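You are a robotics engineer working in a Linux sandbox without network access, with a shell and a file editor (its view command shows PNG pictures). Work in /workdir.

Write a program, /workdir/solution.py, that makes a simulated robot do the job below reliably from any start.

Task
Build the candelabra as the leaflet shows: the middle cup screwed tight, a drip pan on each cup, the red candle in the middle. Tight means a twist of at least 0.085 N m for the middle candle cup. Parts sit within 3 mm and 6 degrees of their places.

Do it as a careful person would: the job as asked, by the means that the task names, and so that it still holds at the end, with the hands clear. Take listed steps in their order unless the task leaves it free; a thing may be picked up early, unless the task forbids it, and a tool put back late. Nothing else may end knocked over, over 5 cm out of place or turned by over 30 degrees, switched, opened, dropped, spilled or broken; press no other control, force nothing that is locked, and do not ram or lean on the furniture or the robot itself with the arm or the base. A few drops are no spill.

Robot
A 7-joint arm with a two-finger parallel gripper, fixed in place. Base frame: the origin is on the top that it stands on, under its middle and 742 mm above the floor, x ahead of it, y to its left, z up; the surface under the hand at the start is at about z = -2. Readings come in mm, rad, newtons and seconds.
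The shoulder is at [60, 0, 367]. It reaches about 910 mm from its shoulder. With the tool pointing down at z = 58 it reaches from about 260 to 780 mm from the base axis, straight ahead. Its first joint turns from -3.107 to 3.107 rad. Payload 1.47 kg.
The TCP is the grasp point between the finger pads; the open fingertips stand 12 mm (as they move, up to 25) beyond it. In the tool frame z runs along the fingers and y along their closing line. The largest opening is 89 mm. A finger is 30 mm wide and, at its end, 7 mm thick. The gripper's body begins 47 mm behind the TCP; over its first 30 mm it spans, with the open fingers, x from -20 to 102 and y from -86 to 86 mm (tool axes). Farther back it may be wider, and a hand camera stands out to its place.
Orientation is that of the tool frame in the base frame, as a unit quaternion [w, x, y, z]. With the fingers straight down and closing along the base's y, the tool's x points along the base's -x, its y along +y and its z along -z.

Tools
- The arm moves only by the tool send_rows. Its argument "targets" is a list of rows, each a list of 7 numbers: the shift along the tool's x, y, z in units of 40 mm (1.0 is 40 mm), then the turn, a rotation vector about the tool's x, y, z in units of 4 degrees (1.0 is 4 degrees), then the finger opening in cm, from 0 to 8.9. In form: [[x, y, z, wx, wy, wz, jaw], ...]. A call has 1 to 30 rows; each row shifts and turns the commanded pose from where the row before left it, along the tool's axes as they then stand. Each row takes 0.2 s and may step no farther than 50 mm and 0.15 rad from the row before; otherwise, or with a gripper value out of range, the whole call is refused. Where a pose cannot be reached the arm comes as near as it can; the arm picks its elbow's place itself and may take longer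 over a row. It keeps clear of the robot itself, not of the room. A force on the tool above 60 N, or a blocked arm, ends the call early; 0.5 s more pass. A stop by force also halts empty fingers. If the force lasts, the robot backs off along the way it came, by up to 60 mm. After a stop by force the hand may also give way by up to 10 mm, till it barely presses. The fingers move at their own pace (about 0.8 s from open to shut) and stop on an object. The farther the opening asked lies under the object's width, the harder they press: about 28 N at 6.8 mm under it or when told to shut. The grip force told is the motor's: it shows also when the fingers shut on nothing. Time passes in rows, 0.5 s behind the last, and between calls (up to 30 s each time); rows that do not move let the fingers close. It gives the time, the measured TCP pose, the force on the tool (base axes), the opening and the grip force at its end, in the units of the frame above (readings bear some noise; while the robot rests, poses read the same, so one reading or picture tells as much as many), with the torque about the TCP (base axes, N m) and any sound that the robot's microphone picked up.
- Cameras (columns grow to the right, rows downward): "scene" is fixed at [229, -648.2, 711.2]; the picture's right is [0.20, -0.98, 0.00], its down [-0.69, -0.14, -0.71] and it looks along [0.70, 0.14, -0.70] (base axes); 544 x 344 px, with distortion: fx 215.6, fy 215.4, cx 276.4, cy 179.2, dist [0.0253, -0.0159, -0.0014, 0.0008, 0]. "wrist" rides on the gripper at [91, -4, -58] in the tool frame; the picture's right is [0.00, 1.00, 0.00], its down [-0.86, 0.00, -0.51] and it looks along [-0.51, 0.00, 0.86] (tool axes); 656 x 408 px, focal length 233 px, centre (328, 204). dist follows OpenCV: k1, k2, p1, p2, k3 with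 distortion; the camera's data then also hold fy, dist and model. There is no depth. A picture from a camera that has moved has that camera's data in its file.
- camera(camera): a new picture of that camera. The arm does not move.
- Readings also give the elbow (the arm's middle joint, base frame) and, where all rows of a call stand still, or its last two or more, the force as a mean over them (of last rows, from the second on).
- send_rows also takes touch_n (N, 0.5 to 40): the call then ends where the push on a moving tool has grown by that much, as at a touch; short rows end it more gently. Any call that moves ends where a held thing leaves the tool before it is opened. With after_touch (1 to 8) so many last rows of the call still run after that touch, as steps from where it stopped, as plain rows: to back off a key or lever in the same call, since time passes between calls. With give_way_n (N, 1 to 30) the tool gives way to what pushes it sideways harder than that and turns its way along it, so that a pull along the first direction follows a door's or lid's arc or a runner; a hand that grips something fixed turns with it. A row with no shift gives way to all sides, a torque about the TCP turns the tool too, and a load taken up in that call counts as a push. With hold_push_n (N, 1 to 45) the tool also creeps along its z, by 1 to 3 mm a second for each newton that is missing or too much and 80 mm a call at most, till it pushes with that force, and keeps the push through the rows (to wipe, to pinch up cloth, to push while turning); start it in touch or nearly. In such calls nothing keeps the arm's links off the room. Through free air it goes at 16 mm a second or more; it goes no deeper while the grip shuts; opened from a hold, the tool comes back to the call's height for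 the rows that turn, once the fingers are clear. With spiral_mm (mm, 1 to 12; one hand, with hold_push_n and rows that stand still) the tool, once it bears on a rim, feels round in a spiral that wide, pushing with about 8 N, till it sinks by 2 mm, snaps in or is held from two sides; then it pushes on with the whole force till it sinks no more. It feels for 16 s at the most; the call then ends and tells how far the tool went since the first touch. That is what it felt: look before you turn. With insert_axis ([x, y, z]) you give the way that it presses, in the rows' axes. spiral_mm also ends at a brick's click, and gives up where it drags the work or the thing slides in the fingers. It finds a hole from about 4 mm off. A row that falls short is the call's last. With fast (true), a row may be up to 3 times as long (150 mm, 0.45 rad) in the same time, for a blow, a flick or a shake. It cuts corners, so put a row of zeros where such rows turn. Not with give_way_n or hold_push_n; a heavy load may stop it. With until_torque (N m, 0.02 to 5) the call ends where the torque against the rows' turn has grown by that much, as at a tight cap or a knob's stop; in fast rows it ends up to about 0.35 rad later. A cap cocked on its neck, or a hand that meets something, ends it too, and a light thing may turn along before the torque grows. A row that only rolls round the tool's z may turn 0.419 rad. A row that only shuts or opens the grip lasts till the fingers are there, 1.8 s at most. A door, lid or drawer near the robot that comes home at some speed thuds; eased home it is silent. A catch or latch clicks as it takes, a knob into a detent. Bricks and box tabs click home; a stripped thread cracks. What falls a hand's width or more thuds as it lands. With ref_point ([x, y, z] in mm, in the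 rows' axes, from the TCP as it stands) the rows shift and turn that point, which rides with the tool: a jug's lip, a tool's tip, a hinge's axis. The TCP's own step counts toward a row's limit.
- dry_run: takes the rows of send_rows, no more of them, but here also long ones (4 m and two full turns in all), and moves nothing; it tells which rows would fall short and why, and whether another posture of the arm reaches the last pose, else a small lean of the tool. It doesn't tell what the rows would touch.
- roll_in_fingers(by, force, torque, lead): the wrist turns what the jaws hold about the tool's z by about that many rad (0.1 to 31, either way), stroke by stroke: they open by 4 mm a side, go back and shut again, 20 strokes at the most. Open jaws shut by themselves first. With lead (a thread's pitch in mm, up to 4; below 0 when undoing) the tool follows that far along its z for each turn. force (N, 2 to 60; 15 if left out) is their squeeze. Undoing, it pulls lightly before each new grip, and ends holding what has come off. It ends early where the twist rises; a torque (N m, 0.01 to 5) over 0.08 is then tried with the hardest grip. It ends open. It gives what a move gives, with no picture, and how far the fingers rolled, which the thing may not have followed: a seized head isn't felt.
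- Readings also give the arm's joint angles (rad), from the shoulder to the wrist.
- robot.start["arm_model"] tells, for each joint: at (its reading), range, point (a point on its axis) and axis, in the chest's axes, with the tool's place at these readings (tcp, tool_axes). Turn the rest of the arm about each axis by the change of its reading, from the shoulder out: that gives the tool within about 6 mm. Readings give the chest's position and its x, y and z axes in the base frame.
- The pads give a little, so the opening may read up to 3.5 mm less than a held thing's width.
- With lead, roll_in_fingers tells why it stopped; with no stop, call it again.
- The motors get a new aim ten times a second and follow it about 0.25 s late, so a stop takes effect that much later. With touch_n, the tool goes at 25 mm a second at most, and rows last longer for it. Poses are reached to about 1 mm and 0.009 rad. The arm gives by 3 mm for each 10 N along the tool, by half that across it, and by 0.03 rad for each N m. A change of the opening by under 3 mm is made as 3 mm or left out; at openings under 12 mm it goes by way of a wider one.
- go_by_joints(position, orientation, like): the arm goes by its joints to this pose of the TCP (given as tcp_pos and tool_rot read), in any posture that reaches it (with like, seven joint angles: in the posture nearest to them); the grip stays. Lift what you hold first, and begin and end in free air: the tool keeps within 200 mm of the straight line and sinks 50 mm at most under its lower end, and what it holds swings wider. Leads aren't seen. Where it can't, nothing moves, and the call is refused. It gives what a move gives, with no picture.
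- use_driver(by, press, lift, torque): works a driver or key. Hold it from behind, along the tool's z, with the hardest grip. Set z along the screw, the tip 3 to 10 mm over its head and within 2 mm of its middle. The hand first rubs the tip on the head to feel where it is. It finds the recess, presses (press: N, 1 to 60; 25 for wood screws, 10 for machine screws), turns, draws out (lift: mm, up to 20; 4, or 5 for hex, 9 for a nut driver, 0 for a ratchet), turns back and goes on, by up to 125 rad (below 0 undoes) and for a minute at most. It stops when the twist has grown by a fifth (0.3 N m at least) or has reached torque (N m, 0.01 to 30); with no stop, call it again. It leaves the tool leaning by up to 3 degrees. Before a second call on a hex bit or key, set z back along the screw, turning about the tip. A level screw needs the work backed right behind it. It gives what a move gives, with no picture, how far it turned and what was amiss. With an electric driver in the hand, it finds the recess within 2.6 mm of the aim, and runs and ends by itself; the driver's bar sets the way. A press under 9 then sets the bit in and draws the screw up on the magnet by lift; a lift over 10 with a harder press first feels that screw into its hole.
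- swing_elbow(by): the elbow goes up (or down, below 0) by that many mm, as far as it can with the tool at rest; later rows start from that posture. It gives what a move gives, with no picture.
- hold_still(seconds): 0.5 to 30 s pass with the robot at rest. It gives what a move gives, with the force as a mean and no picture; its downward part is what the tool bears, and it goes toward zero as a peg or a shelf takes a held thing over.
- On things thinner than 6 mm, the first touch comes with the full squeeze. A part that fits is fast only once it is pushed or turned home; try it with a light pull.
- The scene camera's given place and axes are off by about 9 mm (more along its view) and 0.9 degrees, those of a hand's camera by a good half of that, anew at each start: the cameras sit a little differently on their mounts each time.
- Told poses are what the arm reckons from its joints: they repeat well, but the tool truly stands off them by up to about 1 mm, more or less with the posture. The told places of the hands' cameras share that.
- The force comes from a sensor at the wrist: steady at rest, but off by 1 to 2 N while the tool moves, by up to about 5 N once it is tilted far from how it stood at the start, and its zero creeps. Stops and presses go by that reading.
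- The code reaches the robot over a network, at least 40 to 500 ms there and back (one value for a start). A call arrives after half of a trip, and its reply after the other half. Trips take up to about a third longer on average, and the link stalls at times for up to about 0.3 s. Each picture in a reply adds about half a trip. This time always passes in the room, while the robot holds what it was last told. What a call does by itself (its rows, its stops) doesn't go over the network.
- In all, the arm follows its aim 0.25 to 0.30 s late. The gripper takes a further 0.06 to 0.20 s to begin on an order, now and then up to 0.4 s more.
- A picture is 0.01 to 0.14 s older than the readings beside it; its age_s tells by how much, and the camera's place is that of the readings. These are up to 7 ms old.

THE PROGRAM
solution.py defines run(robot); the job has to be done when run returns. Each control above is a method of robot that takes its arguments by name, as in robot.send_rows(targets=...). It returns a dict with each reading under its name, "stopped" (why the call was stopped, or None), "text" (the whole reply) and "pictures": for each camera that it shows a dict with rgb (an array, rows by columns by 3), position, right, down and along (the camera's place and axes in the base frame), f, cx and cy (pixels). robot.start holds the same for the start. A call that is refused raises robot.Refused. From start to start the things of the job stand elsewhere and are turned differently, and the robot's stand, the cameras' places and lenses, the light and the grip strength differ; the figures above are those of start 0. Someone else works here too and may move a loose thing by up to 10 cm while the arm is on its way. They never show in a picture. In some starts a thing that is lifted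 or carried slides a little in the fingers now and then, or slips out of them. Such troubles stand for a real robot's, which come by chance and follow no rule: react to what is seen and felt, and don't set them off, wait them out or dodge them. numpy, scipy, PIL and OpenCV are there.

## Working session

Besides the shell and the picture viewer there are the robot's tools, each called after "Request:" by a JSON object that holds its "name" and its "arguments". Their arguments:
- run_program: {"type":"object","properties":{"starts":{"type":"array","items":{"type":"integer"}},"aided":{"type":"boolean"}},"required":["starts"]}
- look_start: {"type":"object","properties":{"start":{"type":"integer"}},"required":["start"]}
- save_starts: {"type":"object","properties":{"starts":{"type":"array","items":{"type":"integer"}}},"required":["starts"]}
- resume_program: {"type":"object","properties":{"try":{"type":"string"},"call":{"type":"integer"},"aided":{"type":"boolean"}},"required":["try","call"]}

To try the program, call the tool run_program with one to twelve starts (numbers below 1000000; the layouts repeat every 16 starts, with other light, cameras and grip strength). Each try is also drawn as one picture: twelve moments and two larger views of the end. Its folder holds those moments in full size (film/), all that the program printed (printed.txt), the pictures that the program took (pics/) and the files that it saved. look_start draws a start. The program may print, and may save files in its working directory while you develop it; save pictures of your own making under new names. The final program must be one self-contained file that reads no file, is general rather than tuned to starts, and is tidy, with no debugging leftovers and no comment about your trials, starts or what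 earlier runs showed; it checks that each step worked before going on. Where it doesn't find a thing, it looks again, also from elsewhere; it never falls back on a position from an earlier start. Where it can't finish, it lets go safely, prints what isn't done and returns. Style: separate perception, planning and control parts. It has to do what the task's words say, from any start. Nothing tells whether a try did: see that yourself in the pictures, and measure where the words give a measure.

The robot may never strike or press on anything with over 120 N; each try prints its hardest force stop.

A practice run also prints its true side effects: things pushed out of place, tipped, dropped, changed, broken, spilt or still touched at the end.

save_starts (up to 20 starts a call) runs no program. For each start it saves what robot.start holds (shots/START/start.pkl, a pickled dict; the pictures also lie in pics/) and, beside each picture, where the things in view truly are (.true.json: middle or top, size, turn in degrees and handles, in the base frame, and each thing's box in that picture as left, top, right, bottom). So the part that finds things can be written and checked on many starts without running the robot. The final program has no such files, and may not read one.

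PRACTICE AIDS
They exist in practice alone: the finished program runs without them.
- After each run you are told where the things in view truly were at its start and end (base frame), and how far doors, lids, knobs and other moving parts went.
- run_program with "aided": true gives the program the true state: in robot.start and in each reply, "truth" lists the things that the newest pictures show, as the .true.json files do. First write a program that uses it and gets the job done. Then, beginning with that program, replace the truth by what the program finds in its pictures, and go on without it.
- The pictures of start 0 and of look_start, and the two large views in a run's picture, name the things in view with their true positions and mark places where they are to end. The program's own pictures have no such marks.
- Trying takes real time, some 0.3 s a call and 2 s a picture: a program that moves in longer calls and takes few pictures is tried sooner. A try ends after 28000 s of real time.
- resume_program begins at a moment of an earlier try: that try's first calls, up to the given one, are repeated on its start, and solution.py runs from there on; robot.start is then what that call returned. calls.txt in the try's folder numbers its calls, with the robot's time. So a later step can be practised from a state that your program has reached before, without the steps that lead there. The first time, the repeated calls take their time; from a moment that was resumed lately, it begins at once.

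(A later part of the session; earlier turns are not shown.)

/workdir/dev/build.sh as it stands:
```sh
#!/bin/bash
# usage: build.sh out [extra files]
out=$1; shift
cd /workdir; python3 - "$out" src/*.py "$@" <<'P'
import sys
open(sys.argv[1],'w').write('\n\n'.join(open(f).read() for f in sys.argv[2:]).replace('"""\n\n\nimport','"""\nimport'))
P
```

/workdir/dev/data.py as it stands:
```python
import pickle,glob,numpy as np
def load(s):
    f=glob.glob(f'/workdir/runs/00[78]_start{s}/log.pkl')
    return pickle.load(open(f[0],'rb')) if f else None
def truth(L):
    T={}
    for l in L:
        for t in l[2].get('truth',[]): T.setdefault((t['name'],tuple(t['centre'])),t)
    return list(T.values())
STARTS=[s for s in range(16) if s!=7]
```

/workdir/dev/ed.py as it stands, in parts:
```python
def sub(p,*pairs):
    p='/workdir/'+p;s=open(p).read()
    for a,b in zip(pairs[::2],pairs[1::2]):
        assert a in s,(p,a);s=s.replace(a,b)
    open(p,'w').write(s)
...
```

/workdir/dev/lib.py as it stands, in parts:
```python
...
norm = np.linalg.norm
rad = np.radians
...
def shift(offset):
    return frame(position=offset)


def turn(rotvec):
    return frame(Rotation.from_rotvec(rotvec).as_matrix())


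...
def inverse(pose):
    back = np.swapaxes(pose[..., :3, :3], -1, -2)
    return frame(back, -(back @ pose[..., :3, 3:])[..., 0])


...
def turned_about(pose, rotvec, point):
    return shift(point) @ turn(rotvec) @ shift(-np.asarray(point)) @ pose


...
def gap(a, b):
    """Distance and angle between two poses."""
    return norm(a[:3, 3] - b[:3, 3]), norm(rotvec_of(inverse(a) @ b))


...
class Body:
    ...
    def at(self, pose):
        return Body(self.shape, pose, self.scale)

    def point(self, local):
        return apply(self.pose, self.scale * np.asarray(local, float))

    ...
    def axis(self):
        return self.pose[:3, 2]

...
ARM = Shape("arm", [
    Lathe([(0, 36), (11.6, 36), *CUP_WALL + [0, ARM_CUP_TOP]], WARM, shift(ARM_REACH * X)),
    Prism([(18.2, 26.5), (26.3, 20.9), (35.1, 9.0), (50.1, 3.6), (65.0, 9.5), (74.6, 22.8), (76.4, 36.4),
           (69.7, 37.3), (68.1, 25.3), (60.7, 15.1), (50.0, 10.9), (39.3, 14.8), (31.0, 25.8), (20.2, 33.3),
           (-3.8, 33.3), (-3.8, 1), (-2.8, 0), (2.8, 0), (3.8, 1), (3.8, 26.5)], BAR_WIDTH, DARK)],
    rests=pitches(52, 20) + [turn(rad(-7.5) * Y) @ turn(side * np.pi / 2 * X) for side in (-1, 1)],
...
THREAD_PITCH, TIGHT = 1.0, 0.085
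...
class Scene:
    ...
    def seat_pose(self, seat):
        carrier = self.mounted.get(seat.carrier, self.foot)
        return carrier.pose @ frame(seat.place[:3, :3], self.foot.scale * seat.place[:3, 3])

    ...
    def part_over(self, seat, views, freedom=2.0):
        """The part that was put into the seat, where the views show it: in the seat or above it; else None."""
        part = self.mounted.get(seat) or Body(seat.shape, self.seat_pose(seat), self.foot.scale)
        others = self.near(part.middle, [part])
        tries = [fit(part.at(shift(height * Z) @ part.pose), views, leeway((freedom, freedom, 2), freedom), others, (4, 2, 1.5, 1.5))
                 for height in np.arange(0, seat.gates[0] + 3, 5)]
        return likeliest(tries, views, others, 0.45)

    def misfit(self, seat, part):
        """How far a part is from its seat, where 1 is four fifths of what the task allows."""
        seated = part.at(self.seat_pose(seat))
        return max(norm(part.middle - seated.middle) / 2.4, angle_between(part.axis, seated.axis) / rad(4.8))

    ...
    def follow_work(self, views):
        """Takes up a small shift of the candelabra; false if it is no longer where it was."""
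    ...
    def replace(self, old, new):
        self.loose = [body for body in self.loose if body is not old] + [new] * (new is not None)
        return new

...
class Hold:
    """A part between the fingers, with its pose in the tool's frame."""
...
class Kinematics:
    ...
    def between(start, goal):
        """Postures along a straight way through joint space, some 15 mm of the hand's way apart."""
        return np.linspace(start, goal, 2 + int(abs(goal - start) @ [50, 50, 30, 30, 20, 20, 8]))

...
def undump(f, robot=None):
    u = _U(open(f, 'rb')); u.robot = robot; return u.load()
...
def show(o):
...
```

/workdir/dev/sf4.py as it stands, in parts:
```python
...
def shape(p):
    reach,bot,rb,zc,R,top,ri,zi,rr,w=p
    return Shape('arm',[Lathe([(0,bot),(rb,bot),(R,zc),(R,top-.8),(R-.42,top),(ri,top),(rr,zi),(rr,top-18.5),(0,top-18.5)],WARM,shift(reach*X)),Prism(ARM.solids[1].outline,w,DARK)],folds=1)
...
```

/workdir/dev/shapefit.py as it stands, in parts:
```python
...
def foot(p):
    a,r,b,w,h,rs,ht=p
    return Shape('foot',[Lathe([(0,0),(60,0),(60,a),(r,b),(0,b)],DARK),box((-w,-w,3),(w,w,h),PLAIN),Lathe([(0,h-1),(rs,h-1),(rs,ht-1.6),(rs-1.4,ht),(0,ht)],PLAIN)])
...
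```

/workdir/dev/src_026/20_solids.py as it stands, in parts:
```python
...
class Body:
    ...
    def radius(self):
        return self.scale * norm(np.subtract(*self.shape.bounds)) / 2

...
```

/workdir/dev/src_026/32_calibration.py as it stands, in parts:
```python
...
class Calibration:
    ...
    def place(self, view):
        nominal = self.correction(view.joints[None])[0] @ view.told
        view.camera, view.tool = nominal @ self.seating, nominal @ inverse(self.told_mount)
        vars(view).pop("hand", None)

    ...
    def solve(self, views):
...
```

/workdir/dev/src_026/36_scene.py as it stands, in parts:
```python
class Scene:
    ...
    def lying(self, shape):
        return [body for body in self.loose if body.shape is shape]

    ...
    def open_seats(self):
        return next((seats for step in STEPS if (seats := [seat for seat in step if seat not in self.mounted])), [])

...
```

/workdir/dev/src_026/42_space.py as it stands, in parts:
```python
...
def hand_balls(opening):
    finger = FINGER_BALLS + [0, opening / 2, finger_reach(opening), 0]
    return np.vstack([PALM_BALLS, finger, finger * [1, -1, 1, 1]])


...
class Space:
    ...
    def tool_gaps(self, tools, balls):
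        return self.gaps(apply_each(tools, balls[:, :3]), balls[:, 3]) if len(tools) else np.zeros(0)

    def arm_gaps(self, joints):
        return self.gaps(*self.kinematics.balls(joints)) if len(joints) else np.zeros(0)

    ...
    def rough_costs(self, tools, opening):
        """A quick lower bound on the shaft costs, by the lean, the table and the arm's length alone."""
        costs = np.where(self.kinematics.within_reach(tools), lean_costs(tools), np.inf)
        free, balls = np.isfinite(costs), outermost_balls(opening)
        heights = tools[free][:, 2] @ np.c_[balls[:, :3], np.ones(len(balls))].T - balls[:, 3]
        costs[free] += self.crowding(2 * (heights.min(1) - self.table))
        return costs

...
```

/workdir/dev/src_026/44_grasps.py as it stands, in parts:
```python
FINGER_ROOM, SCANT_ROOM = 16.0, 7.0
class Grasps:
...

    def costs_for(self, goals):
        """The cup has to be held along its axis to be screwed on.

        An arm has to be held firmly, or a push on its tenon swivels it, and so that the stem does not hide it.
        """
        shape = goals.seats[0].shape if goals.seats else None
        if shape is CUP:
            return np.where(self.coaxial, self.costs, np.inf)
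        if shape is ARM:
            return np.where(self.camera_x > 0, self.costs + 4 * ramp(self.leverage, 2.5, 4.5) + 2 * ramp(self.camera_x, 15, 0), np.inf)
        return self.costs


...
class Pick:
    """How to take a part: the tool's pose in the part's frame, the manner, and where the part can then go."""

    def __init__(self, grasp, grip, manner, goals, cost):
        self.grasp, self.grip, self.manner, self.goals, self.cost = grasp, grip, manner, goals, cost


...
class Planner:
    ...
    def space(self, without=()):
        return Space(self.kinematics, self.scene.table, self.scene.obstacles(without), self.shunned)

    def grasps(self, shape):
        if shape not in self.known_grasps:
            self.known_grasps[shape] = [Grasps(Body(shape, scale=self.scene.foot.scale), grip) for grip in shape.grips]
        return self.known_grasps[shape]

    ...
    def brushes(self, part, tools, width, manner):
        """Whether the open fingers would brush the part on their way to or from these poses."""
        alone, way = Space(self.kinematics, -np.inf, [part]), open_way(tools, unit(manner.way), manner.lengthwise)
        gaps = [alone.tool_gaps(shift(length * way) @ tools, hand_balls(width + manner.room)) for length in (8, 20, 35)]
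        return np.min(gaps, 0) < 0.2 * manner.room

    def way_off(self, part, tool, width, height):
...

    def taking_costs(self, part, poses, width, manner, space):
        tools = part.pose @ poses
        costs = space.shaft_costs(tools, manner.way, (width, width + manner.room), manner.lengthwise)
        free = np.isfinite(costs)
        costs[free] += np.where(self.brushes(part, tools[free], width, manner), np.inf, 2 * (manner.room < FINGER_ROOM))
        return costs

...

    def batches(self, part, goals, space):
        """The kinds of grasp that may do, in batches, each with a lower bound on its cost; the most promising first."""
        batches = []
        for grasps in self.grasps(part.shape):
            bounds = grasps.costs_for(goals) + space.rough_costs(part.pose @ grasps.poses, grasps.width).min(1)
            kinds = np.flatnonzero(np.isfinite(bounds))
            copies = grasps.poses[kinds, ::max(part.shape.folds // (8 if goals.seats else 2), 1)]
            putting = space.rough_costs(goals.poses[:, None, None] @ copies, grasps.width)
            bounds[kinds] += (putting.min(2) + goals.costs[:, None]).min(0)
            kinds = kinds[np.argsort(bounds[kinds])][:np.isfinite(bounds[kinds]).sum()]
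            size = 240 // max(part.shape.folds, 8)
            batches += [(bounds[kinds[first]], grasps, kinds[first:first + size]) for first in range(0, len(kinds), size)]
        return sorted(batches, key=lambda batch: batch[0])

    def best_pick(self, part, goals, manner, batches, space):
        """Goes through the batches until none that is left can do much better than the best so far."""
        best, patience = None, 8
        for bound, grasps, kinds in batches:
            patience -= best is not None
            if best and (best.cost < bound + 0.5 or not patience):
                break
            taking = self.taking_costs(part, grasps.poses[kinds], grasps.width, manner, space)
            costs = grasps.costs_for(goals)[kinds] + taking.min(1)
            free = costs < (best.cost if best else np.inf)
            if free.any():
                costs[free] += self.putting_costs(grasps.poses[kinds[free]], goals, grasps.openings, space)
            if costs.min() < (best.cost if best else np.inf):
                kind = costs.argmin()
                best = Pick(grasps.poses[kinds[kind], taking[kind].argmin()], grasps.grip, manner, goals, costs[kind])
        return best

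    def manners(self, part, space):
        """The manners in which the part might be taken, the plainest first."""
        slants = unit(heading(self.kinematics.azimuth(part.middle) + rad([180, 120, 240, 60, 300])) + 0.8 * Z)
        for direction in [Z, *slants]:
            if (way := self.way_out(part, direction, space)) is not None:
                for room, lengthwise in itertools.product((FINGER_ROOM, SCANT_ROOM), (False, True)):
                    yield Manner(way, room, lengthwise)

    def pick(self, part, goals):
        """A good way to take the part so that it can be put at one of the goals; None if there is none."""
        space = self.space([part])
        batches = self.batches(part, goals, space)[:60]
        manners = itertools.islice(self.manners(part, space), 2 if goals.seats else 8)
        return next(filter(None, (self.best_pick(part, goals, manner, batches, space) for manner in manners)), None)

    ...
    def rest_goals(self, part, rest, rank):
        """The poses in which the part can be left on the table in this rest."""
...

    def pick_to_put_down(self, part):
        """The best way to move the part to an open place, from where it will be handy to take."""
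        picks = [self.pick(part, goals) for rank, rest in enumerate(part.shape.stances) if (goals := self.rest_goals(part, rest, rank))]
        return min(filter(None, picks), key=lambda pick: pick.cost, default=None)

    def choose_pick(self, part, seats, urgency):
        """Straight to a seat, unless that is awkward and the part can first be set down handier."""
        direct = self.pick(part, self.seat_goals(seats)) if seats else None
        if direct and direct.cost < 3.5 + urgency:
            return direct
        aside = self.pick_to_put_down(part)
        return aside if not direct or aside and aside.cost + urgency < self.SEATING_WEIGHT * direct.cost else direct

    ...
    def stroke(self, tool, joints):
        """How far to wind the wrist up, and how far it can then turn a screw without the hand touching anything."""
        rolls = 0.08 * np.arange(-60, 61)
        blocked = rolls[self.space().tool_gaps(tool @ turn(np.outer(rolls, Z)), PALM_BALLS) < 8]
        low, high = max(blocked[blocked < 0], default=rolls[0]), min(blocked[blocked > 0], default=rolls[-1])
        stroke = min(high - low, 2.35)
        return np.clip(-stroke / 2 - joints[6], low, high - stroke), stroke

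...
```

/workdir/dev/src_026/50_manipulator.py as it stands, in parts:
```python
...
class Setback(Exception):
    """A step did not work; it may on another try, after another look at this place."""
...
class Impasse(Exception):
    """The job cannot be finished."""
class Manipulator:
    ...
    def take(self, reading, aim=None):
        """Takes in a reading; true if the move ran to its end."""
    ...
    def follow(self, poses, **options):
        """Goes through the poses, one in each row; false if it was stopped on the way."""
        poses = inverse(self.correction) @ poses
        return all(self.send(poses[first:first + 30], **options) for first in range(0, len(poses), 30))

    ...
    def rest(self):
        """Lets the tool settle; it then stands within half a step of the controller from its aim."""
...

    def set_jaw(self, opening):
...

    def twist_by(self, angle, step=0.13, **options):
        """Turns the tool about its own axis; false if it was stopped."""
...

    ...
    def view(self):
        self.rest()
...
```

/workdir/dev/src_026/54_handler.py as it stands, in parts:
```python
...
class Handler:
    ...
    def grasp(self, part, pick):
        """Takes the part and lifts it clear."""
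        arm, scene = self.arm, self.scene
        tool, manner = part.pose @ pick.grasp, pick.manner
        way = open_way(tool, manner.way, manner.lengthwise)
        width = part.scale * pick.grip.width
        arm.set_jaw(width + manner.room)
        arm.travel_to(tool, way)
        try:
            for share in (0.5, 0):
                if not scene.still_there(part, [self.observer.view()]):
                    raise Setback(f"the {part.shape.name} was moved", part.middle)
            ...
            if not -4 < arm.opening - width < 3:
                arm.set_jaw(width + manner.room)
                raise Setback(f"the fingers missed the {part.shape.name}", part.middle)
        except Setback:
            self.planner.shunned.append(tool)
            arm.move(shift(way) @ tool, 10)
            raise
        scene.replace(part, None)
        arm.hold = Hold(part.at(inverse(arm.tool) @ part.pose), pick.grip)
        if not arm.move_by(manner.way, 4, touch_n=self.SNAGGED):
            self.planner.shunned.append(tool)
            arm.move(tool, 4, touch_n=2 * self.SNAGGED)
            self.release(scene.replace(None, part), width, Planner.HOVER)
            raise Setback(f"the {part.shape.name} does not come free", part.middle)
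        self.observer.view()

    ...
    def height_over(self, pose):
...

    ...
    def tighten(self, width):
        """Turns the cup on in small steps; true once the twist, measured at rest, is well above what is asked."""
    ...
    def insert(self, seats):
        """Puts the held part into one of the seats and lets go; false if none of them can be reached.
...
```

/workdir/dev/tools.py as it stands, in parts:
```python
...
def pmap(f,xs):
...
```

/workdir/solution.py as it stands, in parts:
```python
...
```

```bash
cd /workdir; cat > /tmp/e.py <<'P'
import sys; sys.path.insert(0,'/workdir/dev')
from ed import *
between('src/44_grasps.py','    def stroke(','    def viewpoints','')
between('src/50_manipulator.py','    def twist_by(','    def swing_to','''    def twist_by(self, angle):
        """Turns the tool about its own axis."""
        self.follow(self.aim @ turn(np.outer(np.linspace(0, angle, 2 + int(abs(angle) / 0.13))[1:], Z)))

    def roll(self, lead, torque):
        """Turns what is between the fingers along a thread (back, if the lead is negative); an open hand first winds up.

        Returns how far along the thread that should have taken it, and why it was stopped, if it was.
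        """
        if not self.hold:
            self.twist_by(-np.sign(lead) - self.joints[6])
        self.hold = None
        reading = self.robot.roll_in_fingers(by=15 if lead > 0 else -15, force=20, torque=torque, lead=float(lead))
        self.take(reading)
        return reading["fingers rolled"] * lead / (2 * np.pi), reading["stopped"] or ""

''')
between('src/54_handler.py','    def tighten','    def insert','''    def tighten(self, width):
        """Turns the cup on degree by degree, measuring the twist at rest.

        True once that is twice what is asked, or has long stayed above what is asked, as when the foot turns along.
        """
        arm, twists = self.arm, np.zeros(36)
        arm.rest()
        slack = arm.twist
        arm.set_jaw(width - self.SQUEEZE)
        for step in range(len(twists)):
            arm.twist_by(rad(1))
            twists[step] = arm.twist - slack
            if tight := twists[step] >= 2 * TIGHT or (twists >= 1.15 * TIGHT).sum() >= 18:
                break
        arm.set_jaw(width + FINGER_ROOM)
        return tight

    def screwed_home(self, seat, to_go):
        """Whether the cup is down on the collar, by a look and by the way that the turns made leave to go."""
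        scene, views = self.scene, [self.observer.view()]
        scene.follow_work(views)
        cup = scene.part_over(seat, views, 0.5)
        scene.work_lost = True
        return (scene.misfit(seat, cup) if cup else 1.5) < (2 if to_go < 2.5 else 1)

    def screw(self, seat):
        """Runs the held cup down its thread and tightens it. If it does not come home, it is taken off again."""
        arm, scene = self.arm, self.scene
        hold, lead, to_go = arm.hold, scene.foot.scale * THREAD_PITCH, self.height_over(scene.seat_pose(seat))
        scene.work_lost = True
        for _ in range(6):
            advance, stop = arm.roll(lead, 1.25 * TIGHT)
            arm.set_jaw(hold.width + FINGER_ROOM)
            to_go -= advance
            if (stop or to_go < 0) and self.tighten(hold.width):
                if self.screwed_home(seat, to_go):
                    return
                break
        for _ in range(5):
            if "come off" in arm.roll(-lead, 5 * TIGHT)[1]:
                arm.set_jaw(hold.width - self.SQUEEZE)
                arm.hold = hold
                raise Setback("the middle cup did not screw home")
            arm.set_jaw(hold.width + FINGER_ROOM)
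        raise Impasse("the middle cup can neither be screwed home nor taken off again")

''')
P
python3 /tmp/e.py; dev/build.sh dev/lib.py dev/debug.py; python3 dev/sum.py 026 2>&1 | cut -c1-420 | head -60
```

```text
026_start16 1487 real=2493 : colu hub > > arm > arm@356(28.1 27.5' 26.9' 27.4 26.0' -0.8') 
  !389 the fingers missed the arm ; review@402 > arm@506(28.5 29.8 30.4 30.4 30.4 30.7 29.5 27.0' 23.4' 0.1") > arm@593(27.9 27.6' 26.9' 26.1 25.8' 0.0') 
  !627 the collar left the fingers ; review@639 review@655 search@655 review@676 search@676 review@696 search@696 > 
  !735 a part is not where it was ; review@748 coll > tighten@948 T cup pan*2 > pan*3 cand*5 
026_start17 1088 real=1965 : colu hub arm*2 > arm > arm@409(24.1 23.1' -0.6') coll > tighten@593 T cup pan*5 cand*5 
026_start18 1344 real=2214 : colu@123(98.2 98.0" 98.0" 97.7" 98.2 98.2" 98.1" 98.0" 98.1 0.5") hub > > > arm@326(23.9 22.8' 22.2' 24.3 23.6' 23.0' 22.4 -1.3') > arm > arm@487(22.9 2.9' -0.8") > > arm coll@646(23.3 23.2" 22.9" -0.0") > > tighten@834 T cup pan*5 cand cand@1193(17.7 17.6" 17.5 17.4" 19.6 17.4" 17.3 17.1" 17.6 17.4" 14.7 -0.8") cand*3 
026_start19 1182 real=2126 : colu hub > > arm@281(26.1 25.7' -0.2') arm@328(26.2 21.6' 20.5' -1.3") arm arm@447(28.8 28.9 28.9 28.8 28.7 27.2 17.0' 0.4") coll > tighten@634 T cup pan*4 
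  !867 the drip pan was moved ; review@887 pan cand*5 
026_start24 1186 real=2192 : colu hub > arm > arm@324(27.0 22.7' -0.6') > arm@408(26.6 19.3' -0.5") > arm coll > tighten@689 T cup pan*5 cand*5 
026_start25 1240 real=2385 : colu@128(99.5 99.5" 99.3 99.3" 99.1 99.0" 100.2 100.2" 99.7 1.1") hub > arm@262(24.6 24.1 21.3' -0.2') > arm@382(25.8 25.8 25.5 25.1 26.0 25.8 26.2 25.8 24.5 -0.3') > arm > arm coll > tighten@748 T cup pan*5 cand*5 
026_start26 1670 real=3188 : review@89 search@89 review@101 search@101 colu@195(108.8 107.5" 108.3 106.4" 107.3" 109.4 108.1" 109.5 108.4" 108.8 108.4" 108.2 108.0" 108.4 107.6" 107.3 90.4" 90.3" 90.4" 79.5" 79.1" 78.0" 77.7" -0.3") hub@309(65.6 65.3" 65.5 65.5" 66.1 65.1" 67.0 66.0" 67.0 66.0" 67.1 67.2" 67.0 66.9" 67.0 67.0" 68.7 66.7" 69.4 67.2" 69.8 65.9" 65.3" 1.0") > arm@401(27.3 28.4 26.7 20.1' -0.3") > arm@49
  !1422 the green candle has turned in the fingers ; cand*3 
  !1540 a part is not where it was ; review@1560 cand*2 
026_start27 1162 real=2407 : review@74 search@74 review@86 search@86 colu hub > arm*2 > arm arm@443(26.6 25.9 26.7 23.9 0.2') coll > tighten@615 False   tighten@662 T cup pan*5 cand*2 cand@1052(18.7 14.8" -2.1") cand*2 
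026_start28 971 real=1497 : colu hub > > arm@294(24.7 24.2' 23.0' 25.3 24.9' 23.8' 25.5 24.3' 24.6' 26.4 -0.8) 
  !311 there is no way to take the arm ; > arm@404(25.7 25.6 21.2 -0.4') 
  !420 there is no way to take the arm ; > arm@503(24.6 5.3' -0.5") 
  !520 there is no way to take the arm ; 
026_start29 1268 real=2291 : colu hub > > arm > arm > arm > > arm coll@586(24.9 24.4" -0.1") > tighten@764 T cup pan*5 cand*5 
026_start31 1344 real=2344 : colu@119(105.6 105.8" 105.6" 105.6" 105.6 105.5" 105.4" 105.4" 48.4 0.5") hub > > arm > arm@368(25.8 20.4' -0.7") arm@421(27.0 25.6 -0.4') > arm@541(26.6 26.2 27.1 26.2 26.3 25.6 25.9 22.9 10.3' -0.8") coll@623(25.4 25.3" 25.3" 25.2" 25.1 24.9" 24.9" 24.9" 26.6 26.2" 26.3 26.1" 25.7 25.5" 24.9 0.0") > > tighten@820 T cup pan*5 cand*5 
026_start32 1281 real=2339 : colu hub > > arm > arm*2 > arm coll > tighten@631 False   tighten@710 T cup pan*2 > pan*2 [981 drip pan on the first arm 2 share=0.82 misfit=0.92 off=[-0.8] [986 drip pan on the first arm 3 share=0.76 misfit=0.82 off=[-0.7] pan cand cand@1123(14.0 14.2" 13.8" -2.4") cand*3 
```

View /workdir/runs/026_start28/film.png

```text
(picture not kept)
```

```bash
cd /workdir && cat src/40_kinematics.py | sed -n 1,111p; ls runs/026_start28/v | grep state | sort -V | tail -3; head -20 dev/t31.py
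```

```text
# =====================================================================================
# Planning
# =====================================================================================

DOWN = turn(np.pi * X)


def leaning(azimuth, lean, roll=0.0):
    """The tool pointing down and leaning outward; at no roll its camera is on the outer side."""
    about = np.multiply.outer
    return turn(about(azimuth, Z)) @ turn(about(lean, -Y)) @ turn(about(roll, Z)) @ DOWN


class Kinematics:
    """The arm's forward and inverse kinematics, for many postures at once."""

    LEVER = 200.0
    STRAIGHTEST_ELBOW = 0.56

    def __init__(self, start):
        model = start["arm_model"]
        chest = frame(np.array(start["chest axes"]).T, start["chest position"])
        self.at = np.array(model["at"])
        self.low, self.high = (np.array(model["range"]) + [0.08, -0.08]).T
        self.low[3] = self.STRAIGHTEST_ELBOW
        self.points = apply(chest, np.array(model["point"]))
        self.axes = unit(np.array(model["axis"]) @ chest[:3, :3].T)
        _, tool_y, tool_z = np.array(model["tool_axes"])
        self.tool = chest @ axes_frame(tool_y, tool_z, model["tcp"])
        self.shoulder = self.points[0]
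        self.skews = np.cross(np.eye(3), self.axes[:, None])

    def azimuth(self, point):
        return yaw_of(point - self.shoulder)

    def radius(self, point):
        return norm((point - self.shoulder)[..., :2], axis=-1)

    def within_reach(self, tools):
        """Whether the wrist, which can circle the tool's axis, can be within an arm's length of the shoulder."""
        wrist = apply(inverse(self.tool), self.points[5])
        to_shoulder = self.shoulder - tools[..., :3, 3]
        along = dot(to_shoulder, tools[..., :3, 2])
        across = np.sqrt(abs(dot(to_shoulder, to_shoulder) - along ** 2))
        length = norm(self.points[[0, 5]] - self.points[3], axis=1).sum()
        return np.hypot(along - wrist[2], across - norm(wrist[:2])) < length - 2

    def links(self, joints):
        """How each link has moved from the model's posture: (7, postures, 4, 4)."""
        moved, result = np.eye(4), []
        for angle, skew, point in zip((joints - self.at).T, self.skews, self.points):
            angle = angle[:, None, None]
            rotation = np.eye(3) + np.sin(angle) * skew + (1 - np.cos(angle)) * (skew @ skew)
            moved = moved @ frame(rotation, point - rotation @ point)
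            result.append(moved)
        return np.array(result)

    def forward(self, joints):
        return self.links(joints)[-1] @ self.tool

    @staticmethod
    def between(start, goal):
        """Postures along a straight way through joint space, some 15 mm of the hand's way apart."""
        return np.linspace(start, goal, 2 + int(abs(goal - start) @ [50, 50, 30, 30, 20, 20, 8]))

    def jacobians(self, links):
        axes = np.einsum("jnab,jb->nja", links[..., :3, :3], self.axes)
        points = np.einsum("jnab,jb->nja", links[..., :3, :], np.c_[self.points, np.ones(7)])
        tcp = (links[-1] @ self.tool)[:, None, :3, 3]
        return np.swapaxes(np.concatenate([np.cross(axes, tcp - points) / self.LEVER, axes], 2), 1, 2)

    def first_guess(self, poses):
        flange = poses[:, :3, 3] - 250 * poses[:, :3, 2]
        joints = np.tile([0, 0.3, 0, 1.8, 0, 0.8, 0], (len(poses), 1))
        joints[:, 0] = self.azimuth(flange)
        rest = inverse(self.forward(joints)) @ poses
        joints[:, 6] = np.arctan2(rest[:, 1, 0] - rest[:, 0, 1], rest[:, 0, 0] + rest[:, 1, 1])
        return joints

    def solve(self, poses, joints=None, rounds=16):
        """Postures with the elbow up that come nearest to the poses, and which of them get there."""
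        joints = self.first_guess(poses) if joints is None else np.broadcast_to(joints, (len(poses), 7))
        for number in range(rounds):
            links = self.links(joints)
            tool, jacobian = links[-1] @ self.tool, self.jacobians(links)
            error = np.c_[(poses - tool)[:, :3, 3] / self.LEVER,
                          np.cross(tool[:, :3, :3], poses[:, :3, :3], axis=1).sum(2) / 2]
            drift = -joints * [0, 0, 0.5, 0, 0.05, 0, 0] * (number < rounds - 5)
            square = jacobian @ np.swapaxes(jacobian, 1, 2) + (2e-4 + 0.05 * dot(error, error))[:, None, None] * np.eye(6)
            effort = np.linalg.solve(square, error[..., None] - jacobian @ drift[..., None])
            step = drift + (jacobian * effort).sum(1)
            joints = joints + step / np.maximum(abs(step).max(1, keepdims=True) / 0.5, 1)
            joints[:, 6] = wrap(joints[:, 6])
            joints[:, :6] = joints[:, :6].clip(self.low[:6], self.high[:6])
        return joints, (norm(error, axis=1) < 2e-3) & (abs(joints[:, 6]) < self.high[6])

    def strain(self, joints):
        """How awkward the postures are: near a joint's end, near to losing a direction of motion, or elbow out."""
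        weakest = np.linalg.svd(self.jacobians(self.links(joints)), compute_uv=False)[:, -1]
        room = np.minimum(joints - self.low, self.high - joints)
        return ramp(weakest, 0.3, 0.05) ** 2 + (ramp(room, 0.3, 0) ** 2).sum(1) + abs(joints) @ [0, 0, 1.5, 0, 0.05, 0, 0.05]

    def balls(self, joints):
        """Balls that enclose the elbow, the forearm and the wrist: their centres and radii."""
        links = self.links(joints)
        across = np.array([[-1], [0], [1]])
        elbow = self.points[3] + 35 * across * self.axes[3]
        forearm = self.points[4] - np.outer(np.arange(40, 341, 30), self.axes[4])
        wrist = self.points[5] + 45 * across * self.axes[5]
        centres = np.hstack([apply_each(links[3], np.vstack([elbow, forearm])), apply_each(links[4], wrist)])
        return centres, np.repeat([62, 50, 50], [len(elbow), len(forearm), len(wrist)])
state940.pkl
state950.pkl
state960.pkl
from tools import *
lib.log=lambda *a:0
b=undump('/workdir/runs/025_start16/v/'+sys.argv[1]);S,P=b.scene,b.planner
part=S.lying(CUP)[0];part=S.replace(part,P.squared_up(part));print(show(part))
g=P.rest_goals(part,CUP.rests[0],0);print(g.poses[:,:3,3],g.costs);sp=P.space([part])
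for bound,G,kinds in P.batches(part,g,sp):
    for m in itertools.islice(P.manners(part,sp),2):
        print(bound,len(kinds),P.taking_costs(part,G.poses[kinds],G.width,m,sp).min(1),P.putting_costs(G.poses[kinds],g,G.openings,sp))
```

```bash
cd /workdir/dev && cat > t32.py <<'P'
from tools import *
lib.log=lambda *a:0
b=undump('/workdir/runs/026_start28/v/state940.pkl');S,P=b.scene,b.planner;K=P.kinematics
part=S.lying(ARM)[0];print(show(part),K.radius(part.middle),show(S.rack),[show(c) for c in S.clutter if norm(c.middle-part.middle)<400])
sp=P.space([part])
print([ (m.way,m.room,m.lengthwise) for m in P.manners(part,sp)][::4])
for G in P.grasps(ARM):
    T=(part.pose@G.poses)[:,0];r=np.isfinite(sp.rough_costs(T,G.width))
    if not r.any(): continue
    T=T[r];q,ok=K.solve(T);g=sp.tool_gaps(T,hand_balls(G.width+7))
    out=[int(np.isfinite(P.taking_costs(part,G.poses[r],G.width,m,sp)).sum()) for m in P.manners(part,sp)]
    print(G.grip.place[:3,3],G.grip.play,'rough',r.sum(),'ik',ok.sum(),'gap',(g>=3).sum(),'both',(ok&(g>=3)).sum(),'armgap',(ok&(g>=3)&(sp.arm_gaps(q)>9)).sum(),out)
print(P.choose_pick(part,S.open_seats(),1))
P
timeout 500 python3 t32.py
```

```text
<arm [ 882.21 -163.04   29.44] s=1.008 tilt=52.9 yaw=46.9 > 838.1224991807371 <rack [ 735.03 -136.22   18.03] s=1.006 tilt=0.0 yaw=-52.6 > []
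[(array([ 0.,  0., 60.]), 16.0, False), (array([-45.96,   9.12,  37.48]), 16.0, False), (array([-15.08,  44.36,  37.48]), 16.0, False), (array([-30.87, -35.24,  37.48]), 16.0, False), (array([30.87, 35.24, 37.48]), 16.0, False), (array([ 15.08, -44.36,  37.48]), 16.0, False)]
[ 0.  0. 17.] xy rough 12 ik 9 gap 0 both 0 armgap 0 [0, 0, 0, 0, 0, 0, 0, 0, 0, 0, 0, 0, 0, 0, 0, 0, 0, 0, 0, 0, 0, 0, 0, 0]
None
```

```bash
cd /workdir && cat > /tmp/e.py <<'P'
import sys; sys.path.insert(0,'/workdir/dev')
from ed import *
sub('src/44_grasps.py','''    def costs_for(self, goals):''','''    def gripped_pose(self, part, skew):
        """The pose into which fingers that come so much askew turn the part on the table as they close."""
        return turned_about(part.pose, skew * Z, part.point(self.grip.place[:3, 3]))

    def costs_for(self, goals):''',
'''    """How to take a part: the tool's pose in the part's frame, the manner, and where the part can then go."""

    def __init__(self, grasp, grip, manner, goals, cost):
        self.grasp, self.grip, self.manner, self.goals, self.cost = grasp, grip, manner, goals, cost
''','''    """How to take a part: its pose once gripped, the tool's pose in its frame, the manner, and where it can then go."""

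    def __init__(self, pose, grasp, grip, manner, goals, cost):
        self.pose, self.grasp, self.grip, self.manner, self.goals, self.cost = pose, grasp, grip, manner, goals, cost
''',
'''        gaps = [alone.tool_gaps(shift(length * way) @ tools, hand_balls(width + manner.room)) for length in (8, 20, 35)]
        return np.min(gaps, 0) < 0.2 * manner.room
''','''        lengths = [0] * (manner.room > FINGER_ROOM) + [8, 20, 35]
        gaps = [alone.tool_gaps(shift(length * way) @ tools, hand_balls(width + manner.room)) for length in lengths]
        return np.min(gaps, 0) < 0.2 * min(manner.room, FINGER_ROOM)
''',
'''    def taking_costs(self, part, poses, width, manner, space):
        tools = part.pose @ poses
''','''    def taking_costs(self, part, tools, width, manner, space):
''',
'def batches(self, part, goals, space):','def batches(self, part, goals, space, skew=0.0):',
'''            bounds = grasps.costs_for(goals) + space.rough_costs(part.pose @ grasps.poses, grasps.width).min(1)
''','''            taking = space.rough_costs(grasps.gripped_pose(part, skew) @ grasps.poses, grasps.width)
            bounds = grasps.costs_for(goals) + taking.min(1)
''',
'def best_pick(self, part, goals, manner, batches, space):','def best_pick(self, part, goals, manner, batches, space, skew):',
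'''            taking = self.taking_costs(part, grasps.poses[kinds], grasps.width, manner, space)
''','''            pose = grasps.gripped_pose(part, skew)
            taking = self.taking_costs(part, pose @ grasps.poses[kinds], grasps.width, manner, space)
''',
'best = Pick(grasps.poses','best = Pick(pose, grasps.poses',
'''    def manners(self, part, space):''','''    def manners(self, part, space, skew):''',
'''        for direction in [Z, *slants]:
''','''        rooms = (FINGER_ROOM + 24, FINGER_ROOM + 12) if skew else (FINGER_ROOM, SCANT_ROOM)
        for direction in [Z, *slants]:
''','itertools.product((FINGER_ROOM, SCANT_ROOM), (False, True))','itertools.product(rooms, (False, True))',
'def pick(self, part, goals):','def pick(self, part, goals, skew=0.0):',
'self.batches(part, goals, space)[:60]','self.batches(part, goals, space, skew)[:60]',
'self.manners(part, space), 2','self.manners(part, space, skew), 2',
'self.best_pick(part, goals, manner, batches, space) for','self.best_pick(part, goals, manner, batches, space, skew) for')
between('src/44_grasps.py','    def pick_to_put_down','    def choose_pick','''    def pick_to_put_down(self, part):
        """The best way to move the part to an open place, from where it will be handy to take; an arm askew if need be."""
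        places = [goals for rank, rest in enumerate(part.shape.stances) if (goals := self.rest_goals(part, rest, rank))]
        for skew in rad([0, 15, -15, 30, -30, 45, -45] if part.shape is ARM else [0]):
            if picks := [pick for goals in places if (pick := self.pick(part, goals, skew))]:
                return min(picks, key=lambda pick: pick.cost)
        return None

''')
sub('src/54_handler.py','tool, manner = part.pose @ pick.grasp, pick.manner','tool, manner = pick.pose @ pick.grasp, pick.manner',
'arm.hold = Hold(part.at(inverse(arm.tool) @ part.pose), pick.grip)','arm.hold = Hold(part.at(inverse(arm.tool) @ pick.pose), pick.grip)')
P
python3 /tmp/e.py; dev/build.sh dev/lib.py dev/debug.py; cd dev; cat > t32.py <<'P'
from tools import *
lib.log=lambda *a:0
b=undump('/workdir/runs/026_start28/v/state940.pkl');S,P=b.scene,b.planner;K=P.kinematics
part0=S.lying(ARM)[0]
def f(y):
    S.loose=[p for p in S.loose if p.shape is not ARM];part=S.replace(None,part0.at(turned_about(part0.pose,rad(y)*Z,part0.middle)))
    t=time.process_time();pk=P.choose_pick(part,S.open_seats(),1)
    if pk:
        T=pk.pose@pk.grasp
        print(y,f'skew={np.degrees(gap(pk.pose,part.pose)[1]):.0f} cost={pk.cost:.1f} grip={pk.grip.place[:3,3]} {pk.grip.play} lean={np.degrees(np.arccos(-T[2,2])):.0f} room={pk.manner.room} cpu={time.process_time()-t:.0f}',flush=True)
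    else: print(y,None)
pmap(f,list(range(0,360,30)))
P
timeout 550 python3 t32.py
```

```text
0 skew=15 cost=16.6 grip=[ 0.  0. 17.] y lean=47 room=40.0 cpu=4
60 skew=0 cost=17.0 grip=[33.   0.  17.6] xy lean=43 room=16.0 cpu=2
30 skew=45 cost=24.3 grip=[ 0.  0. 17.] xy lean=67 room=40.0 cpu=7
90 skew=0 cost=13.5 grip=[73.  0. 50.] yz lean=34 room=16.0 cpu=2
120 skew=0 cost=11.3 grip=[14.   0.  29.9] y lean=43 room=16.0 cpu=2
150 skew=0 cost=12.8 grip=[73.  0. 50.] yz lean=33 room=16.0 cpu=2
180 skew=15 cost=18.5 grip=[73.  0. 50.] yz lean=72 room=40.0 cpu=3
210 skew=0 cost=17.7 grip=[33.   0.  17.6] xy lean=43 room=16.0 cpu=1
240 skew=0 cost=20.9 grip=[33.   0.  17.6] xy lean=52 room=16.0 cpu=1
270 skew=0 cost=13.1 grip=[14.   0.  29.9] y lean=47 room=16.0 cpu=2
300 skew=0 cost=11.8 grip=[14.   0.  29.9] y lean=37 room=16.0 cpu=2
330 skew=0 cost=12.8 grip=[14.   0.  29.9] y lean=37 room=16.0 cpu=2
```

```bash
cd /workdir && dev/build.sh solution.py dev/debug.py
```

```text
(no output)
```

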